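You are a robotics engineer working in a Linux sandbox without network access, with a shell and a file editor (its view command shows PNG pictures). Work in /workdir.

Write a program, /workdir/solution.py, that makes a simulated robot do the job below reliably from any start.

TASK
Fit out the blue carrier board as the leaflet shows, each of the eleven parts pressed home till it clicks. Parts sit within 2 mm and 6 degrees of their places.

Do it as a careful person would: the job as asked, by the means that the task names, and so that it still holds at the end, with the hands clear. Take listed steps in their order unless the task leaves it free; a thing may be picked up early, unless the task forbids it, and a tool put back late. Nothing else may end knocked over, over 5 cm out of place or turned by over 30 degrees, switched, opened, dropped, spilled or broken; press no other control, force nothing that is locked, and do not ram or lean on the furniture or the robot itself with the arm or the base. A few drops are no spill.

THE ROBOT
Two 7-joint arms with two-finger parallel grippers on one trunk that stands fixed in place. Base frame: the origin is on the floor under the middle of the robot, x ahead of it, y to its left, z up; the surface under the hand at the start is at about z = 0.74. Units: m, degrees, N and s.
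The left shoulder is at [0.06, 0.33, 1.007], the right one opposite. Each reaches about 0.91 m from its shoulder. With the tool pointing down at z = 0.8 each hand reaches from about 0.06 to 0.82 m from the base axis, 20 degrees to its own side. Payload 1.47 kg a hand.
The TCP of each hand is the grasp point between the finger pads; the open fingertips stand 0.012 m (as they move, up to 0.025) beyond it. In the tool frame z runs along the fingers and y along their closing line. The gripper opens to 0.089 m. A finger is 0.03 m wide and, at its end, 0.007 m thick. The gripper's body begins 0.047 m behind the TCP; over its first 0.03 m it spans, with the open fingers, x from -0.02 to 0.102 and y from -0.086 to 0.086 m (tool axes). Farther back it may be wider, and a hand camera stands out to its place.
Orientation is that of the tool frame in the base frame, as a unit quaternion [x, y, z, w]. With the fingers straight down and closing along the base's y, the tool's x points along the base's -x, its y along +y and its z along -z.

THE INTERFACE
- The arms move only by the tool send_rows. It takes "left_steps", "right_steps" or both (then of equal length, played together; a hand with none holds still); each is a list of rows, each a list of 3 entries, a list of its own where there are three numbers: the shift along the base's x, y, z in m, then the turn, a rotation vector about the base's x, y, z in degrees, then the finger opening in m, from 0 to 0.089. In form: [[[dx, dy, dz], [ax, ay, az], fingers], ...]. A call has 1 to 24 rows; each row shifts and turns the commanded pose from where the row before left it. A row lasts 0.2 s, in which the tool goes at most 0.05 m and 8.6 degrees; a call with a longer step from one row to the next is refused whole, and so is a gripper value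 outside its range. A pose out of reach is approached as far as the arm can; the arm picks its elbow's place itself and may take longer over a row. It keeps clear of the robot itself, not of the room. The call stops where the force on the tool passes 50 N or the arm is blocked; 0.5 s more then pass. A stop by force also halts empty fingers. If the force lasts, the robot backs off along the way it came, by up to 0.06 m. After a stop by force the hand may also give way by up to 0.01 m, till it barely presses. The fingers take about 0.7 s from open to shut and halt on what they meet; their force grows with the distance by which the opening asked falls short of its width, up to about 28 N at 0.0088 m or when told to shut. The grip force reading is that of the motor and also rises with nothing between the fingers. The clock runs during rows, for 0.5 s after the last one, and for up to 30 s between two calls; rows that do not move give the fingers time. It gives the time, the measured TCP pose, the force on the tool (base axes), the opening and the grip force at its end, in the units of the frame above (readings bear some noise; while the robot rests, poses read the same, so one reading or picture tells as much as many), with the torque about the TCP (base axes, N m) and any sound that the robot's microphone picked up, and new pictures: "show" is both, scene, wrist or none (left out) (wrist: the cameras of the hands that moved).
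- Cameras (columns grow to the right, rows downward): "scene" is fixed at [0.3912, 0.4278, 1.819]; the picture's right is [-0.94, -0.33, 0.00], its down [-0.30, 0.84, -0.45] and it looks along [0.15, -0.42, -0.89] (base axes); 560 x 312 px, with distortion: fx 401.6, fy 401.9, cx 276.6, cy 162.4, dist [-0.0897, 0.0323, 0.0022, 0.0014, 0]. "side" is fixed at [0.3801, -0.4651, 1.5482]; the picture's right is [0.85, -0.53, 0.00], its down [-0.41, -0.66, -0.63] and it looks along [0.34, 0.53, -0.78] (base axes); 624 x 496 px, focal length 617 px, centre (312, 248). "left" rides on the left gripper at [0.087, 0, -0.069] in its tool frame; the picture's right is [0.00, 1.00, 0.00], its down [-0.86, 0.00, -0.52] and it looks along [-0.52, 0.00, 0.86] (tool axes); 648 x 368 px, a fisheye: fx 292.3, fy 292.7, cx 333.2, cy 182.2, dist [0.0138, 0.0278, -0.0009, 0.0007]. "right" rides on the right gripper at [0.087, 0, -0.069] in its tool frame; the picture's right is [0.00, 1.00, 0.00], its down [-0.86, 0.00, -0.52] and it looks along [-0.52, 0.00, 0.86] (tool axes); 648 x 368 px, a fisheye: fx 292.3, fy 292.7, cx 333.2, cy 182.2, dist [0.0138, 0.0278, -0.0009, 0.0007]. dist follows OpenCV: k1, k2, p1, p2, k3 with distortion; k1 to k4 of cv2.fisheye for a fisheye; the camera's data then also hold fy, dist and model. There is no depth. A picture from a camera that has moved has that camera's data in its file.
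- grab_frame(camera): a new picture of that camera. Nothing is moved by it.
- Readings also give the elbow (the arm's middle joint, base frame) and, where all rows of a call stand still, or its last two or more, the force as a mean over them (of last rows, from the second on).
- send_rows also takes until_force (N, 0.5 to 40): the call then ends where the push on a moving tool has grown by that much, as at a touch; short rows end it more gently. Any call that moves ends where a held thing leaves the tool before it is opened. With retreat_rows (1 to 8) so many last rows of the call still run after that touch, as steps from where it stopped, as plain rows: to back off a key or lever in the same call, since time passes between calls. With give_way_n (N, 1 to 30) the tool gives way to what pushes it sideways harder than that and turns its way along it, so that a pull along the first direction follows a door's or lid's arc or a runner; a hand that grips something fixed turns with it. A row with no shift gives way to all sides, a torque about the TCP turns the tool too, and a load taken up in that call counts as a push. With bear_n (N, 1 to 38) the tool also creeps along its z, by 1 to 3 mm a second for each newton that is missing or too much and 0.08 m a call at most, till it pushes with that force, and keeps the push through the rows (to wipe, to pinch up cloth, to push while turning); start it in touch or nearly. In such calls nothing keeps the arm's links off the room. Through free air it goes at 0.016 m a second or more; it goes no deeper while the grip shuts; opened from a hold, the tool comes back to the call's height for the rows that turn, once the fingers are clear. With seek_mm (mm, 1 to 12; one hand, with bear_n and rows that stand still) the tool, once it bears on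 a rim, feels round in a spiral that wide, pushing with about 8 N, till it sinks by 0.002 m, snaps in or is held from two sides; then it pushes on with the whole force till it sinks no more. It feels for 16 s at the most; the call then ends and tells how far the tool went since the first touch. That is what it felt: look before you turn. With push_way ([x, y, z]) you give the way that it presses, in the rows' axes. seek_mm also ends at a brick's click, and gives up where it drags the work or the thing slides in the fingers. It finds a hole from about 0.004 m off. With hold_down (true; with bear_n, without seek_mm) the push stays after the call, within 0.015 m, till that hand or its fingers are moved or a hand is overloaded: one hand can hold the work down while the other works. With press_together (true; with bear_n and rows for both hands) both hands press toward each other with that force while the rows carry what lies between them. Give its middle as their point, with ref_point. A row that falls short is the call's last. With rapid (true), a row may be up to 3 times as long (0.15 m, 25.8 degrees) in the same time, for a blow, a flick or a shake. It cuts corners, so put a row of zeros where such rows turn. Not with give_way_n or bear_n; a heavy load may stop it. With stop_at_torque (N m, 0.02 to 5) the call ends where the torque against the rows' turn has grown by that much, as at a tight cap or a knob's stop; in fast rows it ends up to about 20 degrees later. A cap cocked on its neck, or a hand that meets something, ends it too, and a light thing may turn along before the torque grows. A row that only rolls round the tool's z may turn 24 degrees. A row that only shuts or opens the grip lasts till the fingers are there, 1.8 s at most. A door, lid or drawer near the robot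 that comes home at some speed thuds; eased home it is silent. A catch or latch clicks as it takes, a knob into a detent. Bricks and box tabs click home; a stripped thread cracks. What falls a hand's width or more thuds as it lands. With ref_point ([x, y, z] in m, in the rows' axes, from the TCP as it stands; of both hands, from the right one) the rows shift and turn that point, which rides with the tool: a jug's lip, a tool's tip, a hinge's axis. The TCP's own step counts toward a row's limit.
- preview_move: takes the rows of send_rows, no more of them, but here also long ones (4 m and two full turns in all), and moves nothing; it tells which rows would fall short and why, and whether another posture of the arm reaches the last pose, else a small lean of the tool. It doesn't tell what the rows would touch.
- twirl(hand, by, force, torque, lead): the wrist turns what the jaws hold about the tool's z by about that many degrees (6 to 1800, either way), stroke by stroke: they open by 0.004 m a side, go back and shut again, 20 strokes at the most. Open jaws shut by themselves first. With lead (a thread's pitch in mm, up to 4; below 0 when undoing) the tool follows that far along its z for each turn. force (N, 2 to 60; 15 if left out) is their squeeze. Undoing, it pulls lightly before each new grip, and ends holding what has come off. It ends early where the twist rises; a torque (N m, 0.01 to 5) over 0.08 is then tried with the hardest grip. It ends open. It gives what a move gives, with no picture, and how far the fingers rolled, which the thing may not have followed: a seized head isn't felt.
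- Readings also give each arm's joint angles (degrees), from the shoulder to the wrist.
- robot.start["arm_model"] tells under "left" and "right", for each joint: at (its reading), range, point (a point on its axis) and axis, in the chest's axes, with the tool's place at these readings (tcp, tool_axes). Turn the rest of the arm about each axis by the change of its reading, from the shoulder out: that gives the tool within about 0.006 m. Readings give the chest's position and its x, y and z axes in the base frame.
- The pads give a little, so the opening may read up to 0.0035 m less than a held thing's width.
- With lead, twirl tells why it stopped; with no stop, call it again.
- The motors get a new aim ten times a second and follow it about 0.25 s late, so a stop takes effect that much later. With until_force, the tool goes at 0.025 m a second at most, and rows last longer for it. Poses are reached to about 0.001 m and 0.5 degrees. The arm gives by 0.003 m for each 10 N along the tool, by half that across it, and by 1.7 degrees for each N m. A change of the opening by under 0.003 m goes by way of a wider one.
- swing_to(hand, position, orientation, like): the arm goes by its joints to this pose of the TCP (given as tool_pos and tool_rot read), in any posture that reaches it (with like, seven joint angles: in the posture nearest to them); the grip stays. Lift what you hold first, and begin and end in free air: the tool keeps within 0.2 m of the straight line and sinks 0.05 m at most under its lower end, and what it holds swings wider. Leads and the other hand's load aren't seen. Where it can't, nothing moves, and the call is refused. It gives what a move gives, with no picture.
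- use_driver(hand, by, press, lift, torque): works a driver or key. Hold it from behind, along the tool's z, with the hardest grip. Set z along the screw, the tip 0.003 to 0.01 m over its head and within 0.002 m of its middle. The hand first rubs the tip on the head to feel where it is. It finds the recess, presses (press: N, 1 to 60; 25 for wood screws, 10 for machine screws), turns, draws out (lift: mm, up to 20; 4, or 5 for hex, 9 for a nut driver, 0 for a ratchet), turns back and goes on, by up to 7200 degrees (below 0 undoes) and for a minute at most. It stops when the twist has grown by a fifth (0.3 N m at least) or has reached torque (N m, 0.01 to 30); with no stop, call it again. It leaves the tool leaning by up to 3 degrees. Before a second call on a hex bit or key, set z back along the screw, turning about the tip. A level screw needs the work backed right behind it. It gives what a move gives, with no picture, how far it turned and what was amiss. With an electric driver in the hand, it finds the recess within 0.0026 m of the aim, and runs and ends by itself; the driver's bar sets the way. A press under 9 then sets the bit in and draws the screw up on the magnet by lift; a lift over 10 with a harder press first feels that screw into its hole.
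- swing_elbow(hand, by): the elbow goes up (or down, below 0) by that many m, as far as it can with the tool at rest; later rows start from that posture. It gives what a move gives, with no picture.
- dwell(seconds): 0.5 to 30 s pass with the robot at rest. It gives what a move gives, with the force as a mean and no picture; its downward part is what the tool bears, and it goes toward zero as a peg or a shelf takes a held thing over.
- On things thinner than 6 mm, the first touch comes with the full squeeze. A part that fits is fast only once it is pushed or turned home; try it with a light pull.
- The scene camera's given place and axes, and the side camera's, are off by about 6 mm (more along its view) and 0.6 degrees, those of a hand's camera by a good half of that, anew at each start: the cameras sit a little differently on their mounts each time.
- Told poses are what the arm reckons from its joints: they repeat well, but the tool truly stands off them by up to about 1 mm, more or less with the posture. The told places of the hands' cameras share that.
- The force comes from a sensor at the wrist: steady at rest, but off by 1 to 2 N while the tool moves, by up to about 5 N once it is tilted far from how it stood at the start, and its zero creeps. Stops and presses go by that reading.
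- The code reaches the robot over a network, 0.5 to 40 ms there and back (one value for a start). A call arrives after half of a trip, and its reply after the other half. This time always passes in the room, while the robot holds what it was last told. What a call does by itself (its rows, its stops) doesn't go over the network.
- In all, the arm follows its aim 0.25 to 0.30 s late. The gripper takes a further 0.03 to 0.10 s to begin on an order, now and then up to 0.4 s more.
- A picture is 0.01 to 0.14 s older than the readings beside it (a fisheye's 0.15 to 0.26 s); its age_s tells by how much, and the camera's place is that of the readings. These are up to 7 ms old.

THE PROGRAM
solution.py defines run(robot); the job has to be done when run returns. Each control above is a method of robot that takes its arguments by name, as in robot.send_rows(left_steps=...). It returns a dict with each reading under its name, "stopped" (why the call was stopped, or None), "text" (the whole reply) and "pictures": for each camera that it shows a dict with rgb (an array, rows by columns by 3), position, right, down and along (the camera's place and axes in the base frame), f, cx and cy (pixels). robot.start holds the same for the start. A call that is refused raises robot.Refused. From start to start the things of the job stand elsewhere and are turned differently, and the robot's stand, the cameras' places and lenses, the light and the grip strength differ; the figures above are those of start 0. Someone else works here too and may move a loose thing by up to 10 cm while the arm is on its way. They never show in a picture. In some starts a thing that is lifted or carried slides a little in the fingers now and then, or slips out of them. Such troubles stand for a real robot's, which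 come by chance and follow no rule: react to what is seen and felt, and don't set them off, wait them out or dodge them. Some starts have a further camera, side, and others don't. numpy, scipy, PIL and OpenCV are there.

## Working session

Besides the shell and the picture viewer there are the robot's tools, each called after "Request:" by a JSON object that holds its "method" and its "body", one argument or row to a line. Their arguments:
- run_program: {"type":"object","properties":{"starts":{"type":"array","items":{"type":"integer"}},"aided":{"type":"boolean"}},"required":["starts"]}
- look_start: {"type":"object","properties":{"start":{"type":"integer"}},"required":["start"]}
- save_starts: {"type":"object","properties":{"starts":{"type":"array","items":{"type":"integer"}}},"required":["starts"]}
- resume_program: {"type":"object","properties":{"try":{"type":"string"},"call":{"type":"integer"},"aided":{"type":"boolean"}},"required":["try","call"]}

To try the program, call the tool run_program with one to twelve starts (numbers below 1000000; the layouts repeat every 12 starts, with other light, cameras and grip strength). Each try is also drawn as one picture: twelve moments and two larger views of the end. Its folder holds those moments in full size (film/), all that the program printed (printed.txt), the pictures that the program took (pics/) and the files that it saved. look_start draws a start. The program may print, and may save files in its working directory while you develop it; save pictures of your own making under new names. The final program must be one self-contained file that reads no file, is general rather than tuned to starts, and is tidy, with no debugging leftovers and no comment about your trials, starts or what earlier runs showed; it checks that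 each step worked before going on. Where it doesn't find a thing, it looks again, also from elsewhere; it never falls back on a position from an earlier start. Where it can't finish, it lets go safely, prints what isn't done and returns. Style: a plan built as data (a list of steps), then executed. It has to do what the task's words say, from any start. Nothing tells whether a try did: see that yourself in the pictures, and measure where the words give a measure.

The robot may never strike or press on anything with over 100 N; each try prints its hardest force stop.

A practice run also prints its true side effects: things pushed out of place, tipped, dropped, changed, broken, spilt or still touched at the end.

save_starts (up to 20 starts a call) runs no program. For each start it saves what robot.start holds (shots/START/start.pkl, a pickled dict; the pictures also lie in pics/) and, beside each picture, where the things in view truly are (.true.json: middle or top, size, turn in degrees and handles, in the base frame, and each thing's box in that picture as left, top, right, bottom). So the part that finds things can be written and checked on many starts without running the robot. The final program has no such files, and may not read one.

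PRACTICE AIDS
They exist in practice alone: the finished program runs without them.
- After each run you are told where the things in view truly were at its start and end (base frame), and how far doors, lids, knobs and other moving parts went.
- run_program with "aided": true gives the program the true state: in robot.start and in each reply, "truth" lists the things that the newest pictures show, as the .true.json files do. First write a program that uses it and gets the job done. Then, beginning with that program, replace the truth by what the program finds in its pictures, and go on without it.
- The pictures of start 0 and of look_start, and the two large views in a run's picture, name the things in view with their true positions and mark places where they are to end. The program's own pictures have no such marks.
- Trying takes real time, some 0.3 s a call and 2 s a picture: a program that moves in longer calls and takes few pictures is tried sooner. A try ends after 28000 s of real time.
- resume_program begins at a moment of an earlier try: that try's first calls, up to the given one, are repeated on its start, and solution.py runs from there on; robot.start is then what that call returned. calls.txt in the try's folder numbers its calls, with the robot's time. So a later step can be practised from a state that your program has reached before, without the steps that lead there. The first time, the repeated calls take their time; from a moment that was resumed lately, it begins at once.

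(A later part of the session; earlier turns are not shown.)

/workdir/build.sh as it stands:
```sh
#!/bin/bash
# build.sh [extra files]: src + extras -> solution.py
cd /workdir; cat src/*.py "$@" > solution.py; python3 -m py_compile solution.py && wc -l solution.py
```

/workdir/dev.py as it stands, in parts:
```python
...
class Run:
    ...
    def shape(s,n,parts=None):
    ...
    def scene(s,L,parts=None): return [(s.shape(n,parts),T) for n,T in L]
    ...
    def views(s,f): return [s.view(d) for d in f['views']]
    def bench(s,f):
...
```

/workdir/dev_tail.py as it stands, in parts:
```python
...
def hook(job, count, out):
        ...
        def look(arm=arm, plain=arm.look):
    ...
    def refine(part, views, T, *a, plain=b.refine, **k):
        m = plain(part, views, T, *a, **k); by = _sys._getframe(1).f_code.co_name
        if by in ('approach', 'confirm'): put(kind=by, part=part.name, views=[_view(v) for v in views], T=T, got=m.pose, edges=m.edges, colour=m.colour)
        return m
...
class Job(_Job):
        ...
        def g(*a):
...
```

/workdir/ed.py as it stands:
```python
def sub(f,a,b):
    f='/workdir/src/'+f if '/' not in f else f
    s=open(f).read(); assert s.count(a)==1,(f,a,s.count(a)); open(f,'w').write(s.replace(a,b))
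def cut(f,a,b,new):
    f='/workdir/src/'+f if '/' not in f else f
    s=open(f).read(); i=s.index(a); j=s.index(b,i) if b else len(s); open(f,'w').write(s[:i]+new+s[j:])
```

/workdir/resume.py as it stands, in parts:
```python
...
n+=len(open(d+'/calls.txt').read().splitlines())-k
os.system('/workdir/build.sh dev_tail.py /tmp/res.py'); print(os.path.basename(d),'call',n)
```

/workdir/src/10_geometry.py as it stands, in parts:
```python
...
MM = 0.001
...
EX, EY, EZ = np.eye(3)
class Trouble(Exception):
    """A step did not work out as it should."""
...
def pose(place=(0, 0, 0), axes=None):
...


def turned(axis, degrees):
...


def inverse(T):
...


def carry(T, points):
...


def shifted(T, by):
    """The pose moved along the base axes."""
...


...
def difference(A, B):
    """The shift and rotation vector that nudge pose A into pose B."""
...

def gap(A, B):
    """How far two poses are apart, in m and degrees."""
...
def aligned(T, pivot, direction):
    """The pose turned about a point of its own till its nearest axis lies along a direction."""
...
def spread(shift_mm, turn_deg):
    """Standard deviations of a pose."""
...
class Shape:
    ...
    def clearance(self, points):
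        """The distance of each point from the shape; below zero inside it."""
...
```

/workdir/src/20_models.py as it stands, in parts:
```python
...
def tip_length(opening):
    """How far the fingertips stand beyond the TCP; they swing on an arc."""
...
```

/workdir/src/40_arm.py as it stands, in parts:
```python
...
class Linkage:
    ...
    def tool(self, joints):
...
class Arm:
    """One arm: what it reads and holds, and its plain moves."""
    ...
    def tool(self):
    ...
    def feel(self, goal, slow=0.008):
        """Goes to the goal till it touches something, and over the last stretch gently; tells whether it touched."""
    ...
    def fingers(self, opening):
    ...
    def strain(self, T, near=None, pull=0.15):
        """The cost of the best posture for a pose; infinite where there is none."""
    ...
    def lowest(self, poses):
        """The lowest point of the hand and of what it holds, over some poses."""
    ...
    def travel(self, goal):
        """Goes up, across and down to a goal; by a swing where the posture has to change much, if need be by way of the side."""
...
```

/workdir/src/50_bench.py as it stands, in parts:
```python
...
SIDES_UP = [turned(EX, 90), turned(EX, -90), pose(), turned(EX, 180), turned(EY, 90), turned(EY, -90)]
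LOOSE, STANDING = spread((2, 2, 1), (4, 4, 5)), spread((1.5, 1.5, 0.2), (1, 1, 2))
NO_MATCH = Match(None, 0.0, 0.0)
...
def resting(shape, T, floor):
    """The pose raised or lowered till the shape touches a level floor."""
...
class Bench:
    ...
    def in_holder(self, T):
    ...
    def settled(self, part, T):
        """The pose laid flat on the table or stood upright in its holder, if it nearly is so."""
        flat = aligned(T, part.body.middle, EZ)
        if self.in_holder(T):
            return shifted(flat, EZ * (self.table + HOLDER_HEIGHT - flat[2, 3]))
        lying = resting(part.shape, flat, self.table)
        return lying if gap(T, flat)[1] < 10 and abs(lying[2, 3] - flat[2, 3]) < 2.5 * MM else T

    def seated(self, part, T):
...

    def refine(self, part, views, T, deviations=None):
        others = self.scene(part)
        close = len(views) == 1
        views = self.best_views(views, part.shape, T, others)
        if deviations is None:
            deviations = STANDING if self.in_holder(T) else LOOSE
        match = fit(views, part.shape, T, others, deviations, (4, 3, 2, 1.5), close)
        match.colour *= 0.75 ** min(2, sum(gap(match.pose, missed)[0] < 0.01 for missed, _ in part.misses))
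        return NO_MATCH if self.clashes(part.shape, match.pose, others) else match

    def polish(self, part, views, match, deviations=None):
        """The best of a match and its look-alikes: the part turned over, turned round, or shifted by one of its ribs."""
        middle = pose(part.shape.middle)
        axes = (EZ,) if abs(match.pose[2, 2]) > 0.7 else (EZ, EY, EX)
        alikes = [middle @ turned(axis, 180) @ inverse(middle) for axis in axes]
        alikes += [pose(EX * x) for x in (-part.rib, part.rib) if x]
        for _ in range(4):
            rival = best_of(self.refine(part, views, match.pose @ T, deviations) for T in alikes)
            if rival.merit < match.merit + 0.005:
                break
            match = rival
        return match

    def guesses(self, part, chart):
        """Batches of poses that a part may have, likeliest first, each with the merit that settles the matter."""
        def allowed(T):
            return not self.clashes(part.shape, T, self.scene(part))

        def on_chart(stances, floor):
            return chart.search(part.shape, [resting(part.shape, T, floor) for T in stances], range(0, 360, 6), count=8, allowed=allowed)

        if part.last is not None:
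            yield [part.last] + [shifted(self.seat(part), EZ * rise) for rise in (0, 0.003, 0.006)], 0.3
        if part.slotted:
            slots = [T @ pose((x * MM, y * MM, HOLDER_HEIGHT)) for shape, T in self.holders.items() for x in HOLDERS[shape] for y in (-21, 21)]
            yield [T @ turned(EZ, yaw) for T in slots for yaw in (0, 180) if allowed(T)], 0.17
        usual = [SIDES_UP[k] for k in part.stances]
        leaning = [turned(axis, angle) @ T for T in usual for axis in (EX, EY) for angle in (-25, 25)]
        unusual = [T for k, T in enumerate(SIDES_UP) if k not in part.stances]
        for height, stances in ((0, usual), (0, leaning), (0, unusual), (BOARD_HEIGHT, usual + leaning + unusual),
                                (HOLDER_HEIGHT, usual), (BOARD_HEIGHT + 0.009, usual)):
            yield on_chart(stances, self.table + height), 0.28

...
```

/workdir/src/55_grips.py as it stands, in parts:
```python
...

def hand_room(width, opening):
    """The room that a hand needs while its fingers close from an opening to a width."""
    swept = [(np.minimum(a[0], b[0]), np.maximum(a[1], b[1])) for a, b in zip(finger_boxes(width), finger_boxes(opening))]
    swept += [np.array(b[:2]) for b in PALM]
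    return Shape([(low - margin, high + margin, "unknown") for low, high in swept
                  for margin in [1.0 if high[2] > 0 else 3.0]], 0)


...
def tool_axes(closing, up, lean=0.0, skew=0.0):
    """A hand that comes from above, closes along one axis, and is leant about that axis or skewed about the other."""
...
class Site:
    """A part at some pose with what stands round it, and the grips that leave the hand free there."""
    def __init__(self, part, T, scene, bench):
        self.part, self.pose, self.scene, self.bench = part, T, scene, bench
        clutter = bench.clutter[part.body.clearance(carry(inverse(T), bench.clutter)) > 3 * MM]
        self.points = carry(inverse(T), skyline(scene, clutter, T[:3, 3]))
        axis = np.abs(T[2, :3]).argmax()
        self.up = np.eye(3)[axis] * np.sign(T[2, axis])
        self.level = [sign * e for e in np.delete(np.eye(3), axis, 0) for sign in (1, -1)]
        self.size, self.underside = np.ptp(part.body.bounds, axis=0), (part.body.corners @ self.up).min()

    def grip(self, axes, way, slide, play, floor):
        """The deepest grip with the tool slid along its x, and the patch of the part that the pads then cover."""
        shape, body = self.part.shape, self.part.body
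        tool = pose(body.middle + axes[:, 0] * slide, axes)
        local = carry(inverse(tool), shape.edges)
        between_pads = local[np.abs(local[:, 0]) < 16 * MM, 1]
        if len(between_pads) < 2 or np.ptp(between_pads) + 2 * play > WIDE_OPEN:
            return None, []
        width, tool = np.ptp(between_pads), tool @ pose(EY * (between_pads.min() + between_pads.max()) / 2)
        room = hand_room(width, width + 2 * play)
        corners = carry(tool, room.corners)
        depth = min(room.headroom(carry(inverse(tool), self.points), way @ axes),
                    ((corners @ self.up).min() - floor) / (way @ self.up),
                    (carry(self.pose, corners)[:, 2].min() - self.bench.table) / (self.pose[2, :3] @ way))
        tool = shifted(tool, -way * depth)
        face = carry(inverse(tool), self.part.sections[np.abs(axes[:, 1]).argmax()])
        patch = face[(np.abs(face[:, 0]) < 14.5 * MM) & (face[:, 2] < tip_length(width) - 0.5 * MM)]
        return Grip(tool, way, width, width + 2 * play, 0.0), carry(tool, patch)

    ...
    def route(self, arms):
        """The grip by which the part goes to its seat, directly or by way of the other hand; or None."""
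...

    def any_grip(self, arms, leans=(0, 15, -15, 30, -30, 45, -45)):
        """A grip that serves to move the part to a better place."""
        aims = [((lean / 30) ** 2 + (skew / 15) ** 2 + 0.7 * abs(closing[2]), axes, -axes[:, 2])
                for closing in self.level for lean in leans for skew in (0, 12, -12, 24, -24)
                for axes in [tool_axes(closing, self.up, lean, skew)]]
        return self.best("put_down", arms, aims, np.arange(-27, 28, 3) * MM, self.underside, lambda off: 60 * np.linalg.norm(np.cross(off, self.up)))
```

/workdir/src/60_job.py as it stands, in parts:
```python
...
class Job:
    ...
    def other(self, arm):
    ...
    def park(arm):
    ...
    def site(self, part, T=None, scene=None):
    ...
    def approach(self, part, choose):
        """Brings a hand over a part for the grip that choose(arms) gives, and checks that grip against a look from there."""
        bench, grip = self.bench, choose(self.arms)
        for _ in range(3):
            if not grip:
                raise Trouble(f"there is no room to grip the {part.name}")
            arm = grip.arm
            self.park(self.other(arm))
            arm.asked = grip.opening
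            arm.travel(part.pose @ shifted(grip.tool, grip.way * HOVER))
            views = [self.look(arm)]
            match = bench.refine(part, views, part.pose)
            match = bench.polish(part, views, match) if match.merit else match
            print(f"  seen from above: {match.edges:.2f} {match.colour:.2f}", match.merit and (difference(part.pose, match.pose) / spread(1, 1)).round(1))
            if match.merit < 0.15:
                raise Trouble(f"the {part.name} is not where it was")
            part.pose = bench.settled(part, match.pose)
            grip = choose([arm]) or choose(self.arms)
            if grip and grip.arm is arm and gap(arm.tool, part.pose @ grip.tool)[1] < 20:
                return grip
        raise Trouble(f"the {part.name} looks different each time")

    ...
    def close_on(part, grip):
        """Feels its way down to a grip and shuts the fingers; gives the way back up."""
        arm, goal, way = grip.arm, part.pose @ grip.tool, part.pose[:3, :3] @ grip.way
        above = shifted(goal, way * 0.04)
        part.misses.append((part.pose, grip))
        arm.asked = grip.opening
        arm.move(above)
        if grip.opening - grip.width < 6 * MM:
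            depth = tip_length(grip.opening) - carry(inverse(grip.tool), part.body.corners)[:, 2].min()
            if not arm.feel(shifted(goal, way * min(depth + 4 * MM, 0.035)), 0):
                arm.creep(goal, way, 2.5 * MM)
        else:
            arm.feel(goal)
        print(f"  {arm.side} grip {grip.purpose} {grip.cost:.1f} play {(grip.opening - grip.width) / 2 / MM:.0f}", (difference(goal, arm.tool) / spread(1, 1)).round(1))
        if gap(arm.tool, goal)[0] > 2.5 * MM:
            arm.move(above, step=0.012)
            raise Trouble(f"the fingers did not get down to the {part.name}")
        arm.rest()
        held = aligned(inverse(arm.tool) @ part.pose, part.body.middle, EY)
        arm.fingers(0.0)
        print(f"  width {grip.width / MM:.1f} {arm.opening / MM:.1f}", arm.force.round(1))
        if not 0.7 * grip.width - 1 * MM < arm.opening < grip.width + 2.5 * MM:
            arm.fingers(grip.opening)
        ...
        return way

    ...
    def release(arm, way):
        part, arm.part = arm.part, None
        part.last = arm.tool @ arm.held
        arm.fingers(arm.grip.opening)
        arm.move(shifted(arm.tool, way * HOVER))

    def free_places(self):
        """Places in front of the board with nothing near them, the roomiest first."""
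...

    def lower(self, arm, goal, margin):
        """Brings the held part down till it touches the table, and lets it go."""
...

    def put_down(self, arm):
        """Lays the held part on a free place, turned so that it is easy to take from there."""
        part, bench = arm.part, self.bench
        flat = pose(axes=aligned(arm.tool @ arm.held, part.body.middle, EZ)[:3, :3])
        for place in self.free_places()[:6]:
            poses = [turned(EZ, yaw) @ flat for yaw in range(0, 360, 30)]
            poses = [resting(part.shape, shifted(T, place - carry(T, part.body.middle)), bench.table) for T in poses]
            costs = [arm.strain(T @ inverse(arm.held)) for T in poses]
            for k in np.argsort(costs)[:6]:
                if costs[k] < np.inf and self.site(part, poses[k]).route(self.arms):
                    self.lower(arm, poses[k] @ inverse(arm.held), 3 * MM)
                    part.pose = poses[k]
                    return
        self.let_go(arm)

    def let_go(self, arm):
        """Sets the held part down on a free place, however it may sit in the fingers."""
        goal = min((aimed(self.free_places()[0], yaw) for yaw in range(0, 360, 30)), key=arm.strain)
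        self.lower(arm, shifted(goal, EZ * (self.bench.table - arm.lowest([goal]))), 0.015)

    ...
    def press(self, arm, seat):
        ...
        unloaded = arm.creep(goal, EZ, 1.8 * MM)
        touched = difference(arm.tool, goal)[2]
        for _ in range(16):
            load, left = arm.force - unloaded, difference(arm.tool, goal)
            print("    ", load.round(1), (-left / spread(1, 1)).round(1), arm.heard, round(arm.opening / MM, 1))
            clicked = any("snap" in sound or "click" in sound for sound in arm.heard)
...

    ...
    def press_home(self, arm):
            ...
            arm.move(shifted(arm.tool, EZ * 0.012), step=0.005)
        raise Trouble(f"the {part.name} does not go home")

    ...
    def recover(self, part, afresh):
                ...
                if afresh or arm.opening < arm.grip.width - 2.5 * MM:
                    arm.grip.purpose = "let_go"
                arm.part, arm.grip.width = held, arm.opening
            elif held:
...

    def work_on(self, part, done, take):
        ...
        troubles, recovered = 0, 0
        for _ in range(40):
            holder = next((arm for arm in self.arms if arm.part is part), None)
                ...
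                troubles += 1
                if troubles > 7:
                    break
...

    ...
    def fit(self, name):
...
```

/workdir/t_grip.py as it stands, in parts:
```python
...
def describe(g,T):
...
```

View /workdir/v/a.png

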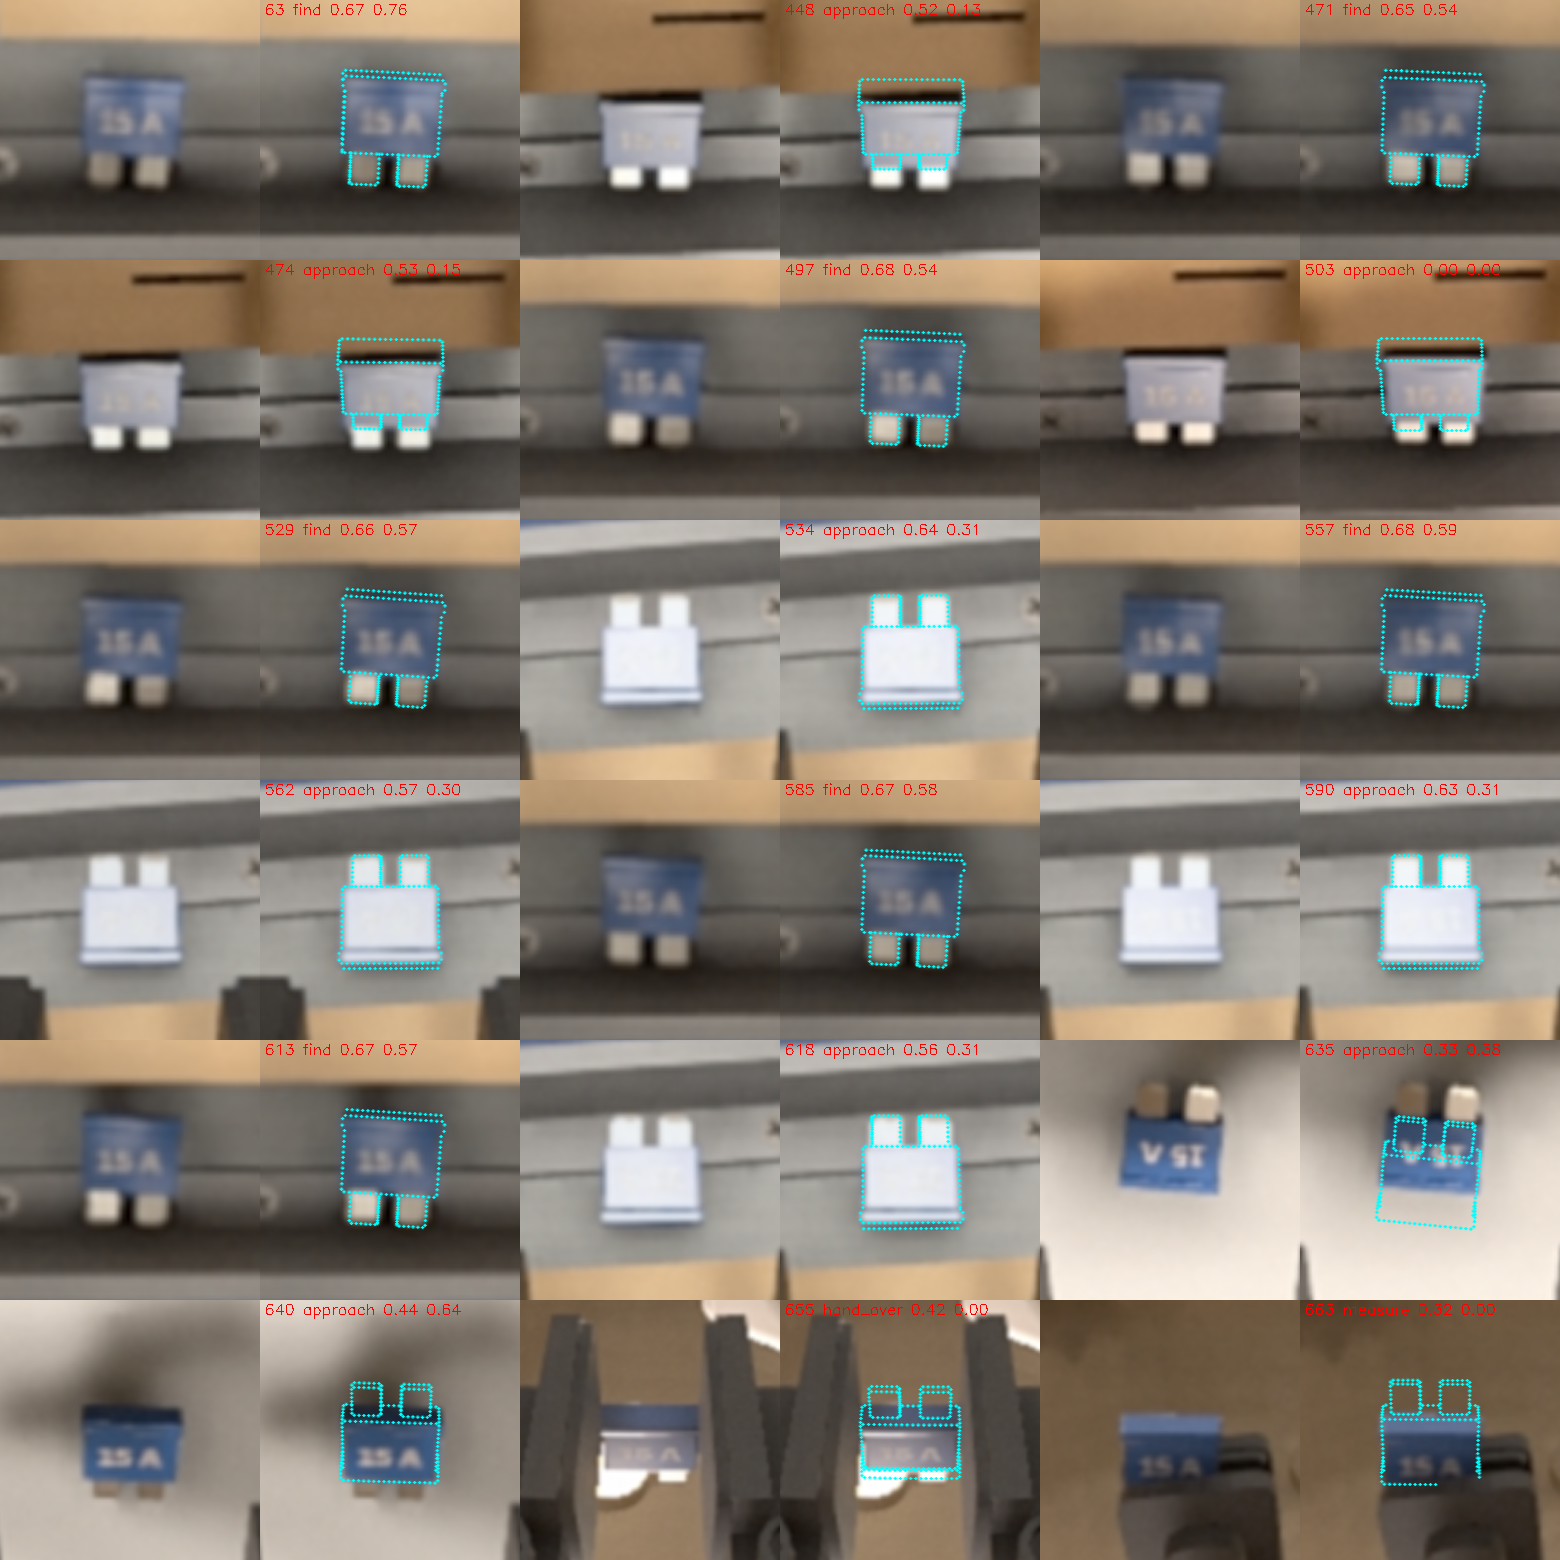

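```bash
cd /workdir && cat > /tmp/e.py <<'E'
import sys; sys.path.insert(0,'/workdir')
from ed import *
P,V,S,A,B,G,J=['src/'+n+'.py' for n in ('25_parts','30_vision','35_search','40_arm','50_bench','55_grips','60_job')]
sub(B,'''LOOSE, STANDING = spread((2, 2, 1), (4, 4, 5)), spread((1.5, 1.5, 0.2), (1, 1, 2))''',
 '''LOOSE, SETTLED, STANDING = spread((2, 2, 1), (4, 4, 5)), spread((2, 2, 0.5), (1.5, 1.5, 5)), spread((1.5, 1.5, 0.2), (1, 1, 2))''')
sub(B,'''        return lying if gap(T, flat)[1] < 10 and abs(lying[2, 3] - flat[2, 3]) < 2.5 * MM else T
''','''        points = carry(shifted(lying, EZ * MM), part.shape.edges)
        propped = any(shape.clearance(carry(inverse(at), points)).min() < -0.7 * MM for shape, at in self.scene(part))
        return lying if gap(T, flat)[1] < (4 if propped else 10) and abs(lying[2, 3] - flat[2, 3]) < 2.5 * MM else T
''')
sub(B,'''    def refine(self, part, views, T, deviations=None):''','''    def refine(self, part, views, T, deviations=LOOSE):''')
sub(B,'''        if deviations is None:
            deviations = STANDING if self.in_holder(T) else LOOSE
        match = fit(views, part.shape, T, others, deviations, (4, 3, 2, 1.5), close)''','''        match = fit(views, part.shape, T, others, STANDING if self.in_holder(T) else deviations, (4, 3, 2, 1.5), close)''')
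sub(B,'''def polish(self, part, views, match, deviations=None):''','''def polish(self, part, views, match, deviations=LOOSE):''')
sub(B,'''        middle = pose(part.shape.middle)
''','''        middle = pose(part.body.middle)
''')
sub(B,'''    def guesses(self, part, chart):''','''    def glance(self, part, view):
        """The part's pose in one close view, or None; a weak match counts only if it bears out what was known."""
        plain = self.refine(part, [view], part.pose, SETTLED)
        if not plain.merit:
            return None
        best = self.polish(part, [view], plain, SETTLED)
        print(f"  seen from above: {plain.edges:.2f} {plain.colour:.2f} {best.edges:.2f} {best.colour:.2f}", (difference(part.pose, best.pose) / spread(1, 1)).round(1))
        if best.edges > 0.5 and best.merit > 1.1 * plain.merit:
            return self.settled(part, best.pose)
        as_known = np.all(np.array(gap(part.pose, plain.pose)) < (2 * MM, 5))
        return self.settled(part, plain.pose) if plain.merit > 0.1 and (as_known or plain.edges > 0.48) else None

    def guesses(self, part, chart):''')
# grips
sub(G,'''def hand_room(width, opening):''','''def hand_room(width, opening, slack):''')
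sub(G,'''[1.0 if high[2] > 0 else 3.0]''','''[slack if high[2] > 0 else 3.0]''')
sub(G,'''        room = hand_room(width, width + 2 * play)''','''        room = hand_room(width, width + 2 * play, self.slack)''')
sub(G,'''        self.part, self.pose, self.scene, self.bench = part, T, scene, bench
''','''        self.part, self.pose, self.scene, self.bench, self.slack = part, T, scene, bench, 1.0
''')
cut(G,'''    def any_grip(self''',None,'''    def any_grip(self, arms):
        """A grip that serves to move the part to a better place; where room is short, it is sought more finely."""
        leans = (45, -45) if self.up[2] < 0 else (0, 15, -15, 30, -30, 45, -45)
        for self.slack, skews, step in ((1.0, (0, 12, -12, 24, -24), 3), (0.4, (0, 4, -4, 8, -8, 18, -18), 1.5)):
            aims = [((lean / 30) ** 2 + (skew / 15) ** 2 + 0.7 * abs(closing[2]), axes, -axes[:, 2])
                    for closing in self.level for lean in leans for skew in skews
                    for axes in [tool_axes(closing, self.up, lean, skew)]]
            grip = self.best("put_down", arms, aims, np.arange(-27, 28, step) * MM, self.underside,
                             lambda off: 60 * np.linalg.norm(np.cross(off, self.up)))
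            if grip and grip.cost < 5:
                break
        return grip


''')
# job
cut(J,'''            views = [self.look(arm)]
            match = bench.refine''','''            if grip and grip.arm is arm''','''            known, seen = part.pose, bench.glance(part, self.look(arm))
            if seen is None:
                raise Trouble(f"the {part.name} is not where it was")
            part.pose, planned, grip = seen, grip, None
            grip = choose([arm])
            if not grip and gap(known, seen)[0] < 1.5 * MM:
                part.pose, grip = known, planned
            grip = grip or choose(self.arms)
''')
sub(J,'''            part.pose, planned, grip = seen, grip, None
''','''            part.pose, planned = seen, grip
''')
sub(J,'''        if grip.opening - grip.width < 6 * MM:
            depth = tip_length(grip.opening) - carry(inverse(grip.tool), part.body.corners)[:, 2].min()
''','''        depth = tip_length(grip.opening) - carry(inverse(grip.tool), part.body.corners)[:, 2].min()
        if grip.opening - grip.width < 6 * MM:
''')
sub(J,'''        if gap(arm.tool, goal)[0] > 2.5 * MM:''','''        if gap(arm.tool, goal)[0] > np.clip(0.3 * depth, 2.5 * MM, 4.5 * MM):''')
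cut(J,'''    def put_down(self, arm):''','''    def let_go''','''    def put_down(self, arm):
        """Lays the held part on a free place, turned or tipped over so that it is easy to take from there."""
        part, table = arm.part, self.bench.table
        flat = pose(axes=aligned(arm.tool @ arm.held, part.body.middle, EZ)[:3, :3])
        if flat[2, 2] < -0.9:
            tipped = [flat @ turned(axis, angle) for axis in (EX, EY) for angle in (90, -90)]
            flat = min(tipped, key=lambda T: (T @ inverse(arm.held))[2, 2])
        for place in self.free_places()[:6]:
            poses = [turned(EZ, yaw) @ flat for yaw in range(0, 360, 30)]
            poses = [resting(part.shape, shifted(T, place - carry(T, part.body.middle)), table) for T in poses]
            costs = [arm.strain(T @ inverse(arm.held)) for T in poses]
            for k in np.argsort(costs)[:6]:
                if costs[k] < np.inf and self.site(part, poses[k]).route(self.arms):
                    goal = poses[k] @ inverse(arm.held)
                    return self.lower(arm, shifted(goal, EZ * (table - arm.lowest([goal]))))
        self.let_go(arm)

''')
cut(J,'''    def lower(self, arm, goal, margin):''','''    def put_down''','''    def lower(self, arm, goal):
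        """Brings the held part down till it touches the table, and lets it go."""
        self.park(self.other(arm))
        arm.travel(shifted(goal, EZ * 0.022))
        arm.feel(shifted(goal, -EZ * 0.008), 0.026)
        self.release(arm, -arm.tool[:3, 2])

''')
sub(J,'''arm.lowest([goal]))), 0.015)''','''arm.lowest([goal]))))''')
sub(J,'''        touched = difference(arm.tool, goal)[2]
        for _ in range(16):
            load, left = arm.force - unloaded, difference(arm.tool, goal)
''','''        touched = None
        for _ in range(16):
            load, left = arm.force - unloaded, difference(arm.tool, goal)
            if touched is None and load[2] > 1.2:
                touched = left[2]
''')
sub(J,'''        raise Trouble(f"the {part.name} does not go home")''','''        arm.grip.purpose = "let_go"
        raise Trouble(f"the {part.name} does not go home")''')
sub(J,'''                part.last = arm.tool @ arm.held
            if arm.lowest''','''                part.last = arm.tool @ arm.held
                arm.fingers(0.008)
            if arm.lowest''')
sub(J,'for _ in range(40):','for _ in range(90):')
sub(J,'if troubles > 7:','if troubles > 11:')
for f in ('dev_tail.py','rec.py'):
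    sub('/workdir/'+f,"by in ('approach', 'confirm')","by in ('glance', 'confirm')")
E
python3 /tmp/e.py && ./build.sh dev_tail.py && cat > /tmp/t.py <<'E'
exec(open('/workdir/dev.py').read())
exec(open('/workdir/t_grip.py').read().split('for s in')[0].split('class R: pass')[1])
R=Run('017_start2'); r=type('R',(),{})(); r.start=R.C[0][2]; arms=[Arm(r,x) for x in ('left','right')]
for f in R.F:
    if f['part']=='blue fuse' and f['kind'] in('find','approach') and 60<f['n']<620 and f['got'] is not None:
        b=R.bench(f); p=b.parts['blue fuse']; t=time.time()
        if f['kind']=='approach':
            p.pose=last; T=b.glance(p,R.views(f)[0])
            if T is None: print('none'); continue
        else: T=last=b.settled(p,f['got'])
        S=Site(p,T,b.scene(p),b); g=S.route(arms) or S.any_grip(arms)
        print(f['n'],f['kind'],T[2,:3].round(2),g and g.purpose,S.slack,describe(g,T),round(time.time()-t,1))
E
python3 /tmp/t.py
```

```text
1862 solution.py
63 find [-0. -1. -0.] put_down 1.0 l cost 2.5 close x skew 0 tilt 15 camyaw -93 w 19/33 tcp [  0.  -26.6  11.5] 2.6
  seen from above: 0.51 0.13 0.51 0.13 [-0.   0.9 -0.1  2.4 -0.2 -0.6]
none
471 find [-0.  1. -0.] put_down 1.0 l cost 2.5 close x skew 0 tilt 15 camyaw -93 w 19/33 tcp [ 0.  26.6 11.5] 2.6
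  seen from above: 0.51 0.14 0.51 0.14 [ 0.2  0.9 -0.1  2.  -0.4 -0.2]
474 approach [-0.  1.  0.] put_down 1.0 l cost 1.3 close x skew 0 tilt 0 camyaw 87 w 19/33 tcp [ 0.  25.4  7.5] 0.9
497 find [-0. -1. -0.] put_down 1.0 r cost 2.5 close x skew 0 tilt 15 camyaw -93 w 19/33 tcp [  0.  -26.6  11.5] 2.1
529 find [-0.03  0.98 -0.18] put_down 0.4 r cost 0.9 close x skew 4 tilt 10 camyaw 90 w 20/34 tcp [-0.4 24.2  4.5] 6.5
  seen from above: 0.64 0.31 0.76 0.31 [ 0.  -1.2 -0.  -5.4  0.6  0.5]
534 approach [-0.02  0.96 -0.27] put_down 0.4 r cost 1.4 close x skew 4 tilt 16 camyaw 91 w 20/34 tcp [-0.3 26.2  6. ] 9.7
557 find [ 0.03 -0.98 -0.2 ] put_down 0.4 r cost 1.0 close x skew 0 tilt 12 camyaw -93 w 19/33 tcp [  0.  -25.3   6. ] 7.1
  seen from above: 0.57 0.31 0.67 0.30 [  -0.1   -1.6    0.   -11.1 -175.3   36.8]
562 approach [-0.03  0.98 -0.21] put_down 1.0 r cost 1.3 close x skew 0 tilt 12 camyaw 86 w 19/33 tcp [ 0.  26.3  7.5] 1.0
585 find [ 0.01 -0.98 -0.21] put_down 0.4 r cost 0.9 close x skew 4 tilt 12 camyaw -89 w 20/34 tcp [  0.4 -24.2   4.5] 6.6
  seen from above: 0.62 0.31 0.75 0.31 [ 0.  -1.2 -0.  -5.3  1.  -0.1]
590 approach [-0.01 -0.95 -0.3 ] put_down 0.4 r cost 1.8 close x skew 0 tilt 2 camyaw -93 w 19/33 tcp [  0.  -25.9   3.7] 11.8
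613 find [-0.03  0.98 -0.2 ] put_down 0.4 r cost 0.9 close x skew 4 tilt 11 camyaw -89 w 20/34 tcp [-0.3 24.3  6. ] 7.8
  seen from above: 0.53 0.30 0.66 0.30 [-0.1 -1.2 -0.1 -4.2 -0.   1. ]
618 approach [-0.03  0.96 -0.27] put_down 0.4 r cost 1.3 close x skew 0 tilt 16 camyaw 87 w 19/33 tcp [ 0.  26.3  6. ] 8.7
```

```bash
cd /workdir && cat > /tmp/e.py <<'E'
import sys; sys.path.insert(0,'/workdir')
from ed import *
P,V,S,A,B,G,J=['src/'+n+'.py' for n in ('25_parts','30_vision','35_search','40_arm','50_bench','55_grips','60_job')]
sub(B,'carry(shifted(lying, EZ * MM), part.shape.edges)','carry(shifted(lying, EZ * 0.6 * MM), part.shape.edges)')
sub(B,'.min() < -0.7 * MM for shape','.min() < -0.4 * MM for shape')
sub(B,'if plain.merit > 0.1 and','if plain.merit > 0.08 and')
E
python3 /tmp/e.py && ./build.sh dev_tail.py && python3 /tmp/t.py | head -8
```

```text
1862 solution.py
63 find [-0.01 -0.99 -0.16] put_down 0.4 r cost 1.0 close x skew 0 tilt 9 camyaw -93 w 19/33 tcp [  0.  -24.7   7.5] 7.6
  seen from above: 0.72 0.18 0.73 0.19 [ -0.2  -1.1   0.   10.  176.2 -29.1]
448 approach [ 0.   -0.99 -0.17] put_down 1.0 r cost 1.0 close x skew 0 tilt 10 camyaw -94 w 19/33 tcp [  0.  -25.2   7.5] 0.7
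471 find [-0.    0.99 -0.16] put_down 0.4 r cost 0.8 close x skew 0 tilt 9 camyaw 87 w 19/33 tcp [ 0.  23.9  7.5] 6.7
  seen from above: 0.75 0.19 0.75 0.19 [ 0.1 -0.3  0.  -0.6  0.3  0. ]
474 approach [ 0.    0.98 -0.17] put_down 0.4 r cost 0.8 close x skew 0 tilt 10 camyaw 87 w 19/33 tcp [ 0.  24.1  7.5] 6.4
497 find [-0.   -0.99 -0.15] put_down 0.4 r cost 0.8 close x skew 0 tilt 9 camyaw -93 w 19/33 tcp [  0.  -23.9   7.5] 5.9
529 find [-0.03  0.98 -0.18] put_down 0.4 r cost 0.9 close x skew 4 tilt 10 camyaw 90 w 20/34 tcp [-0.4 24.2  4.5] 7.1
```

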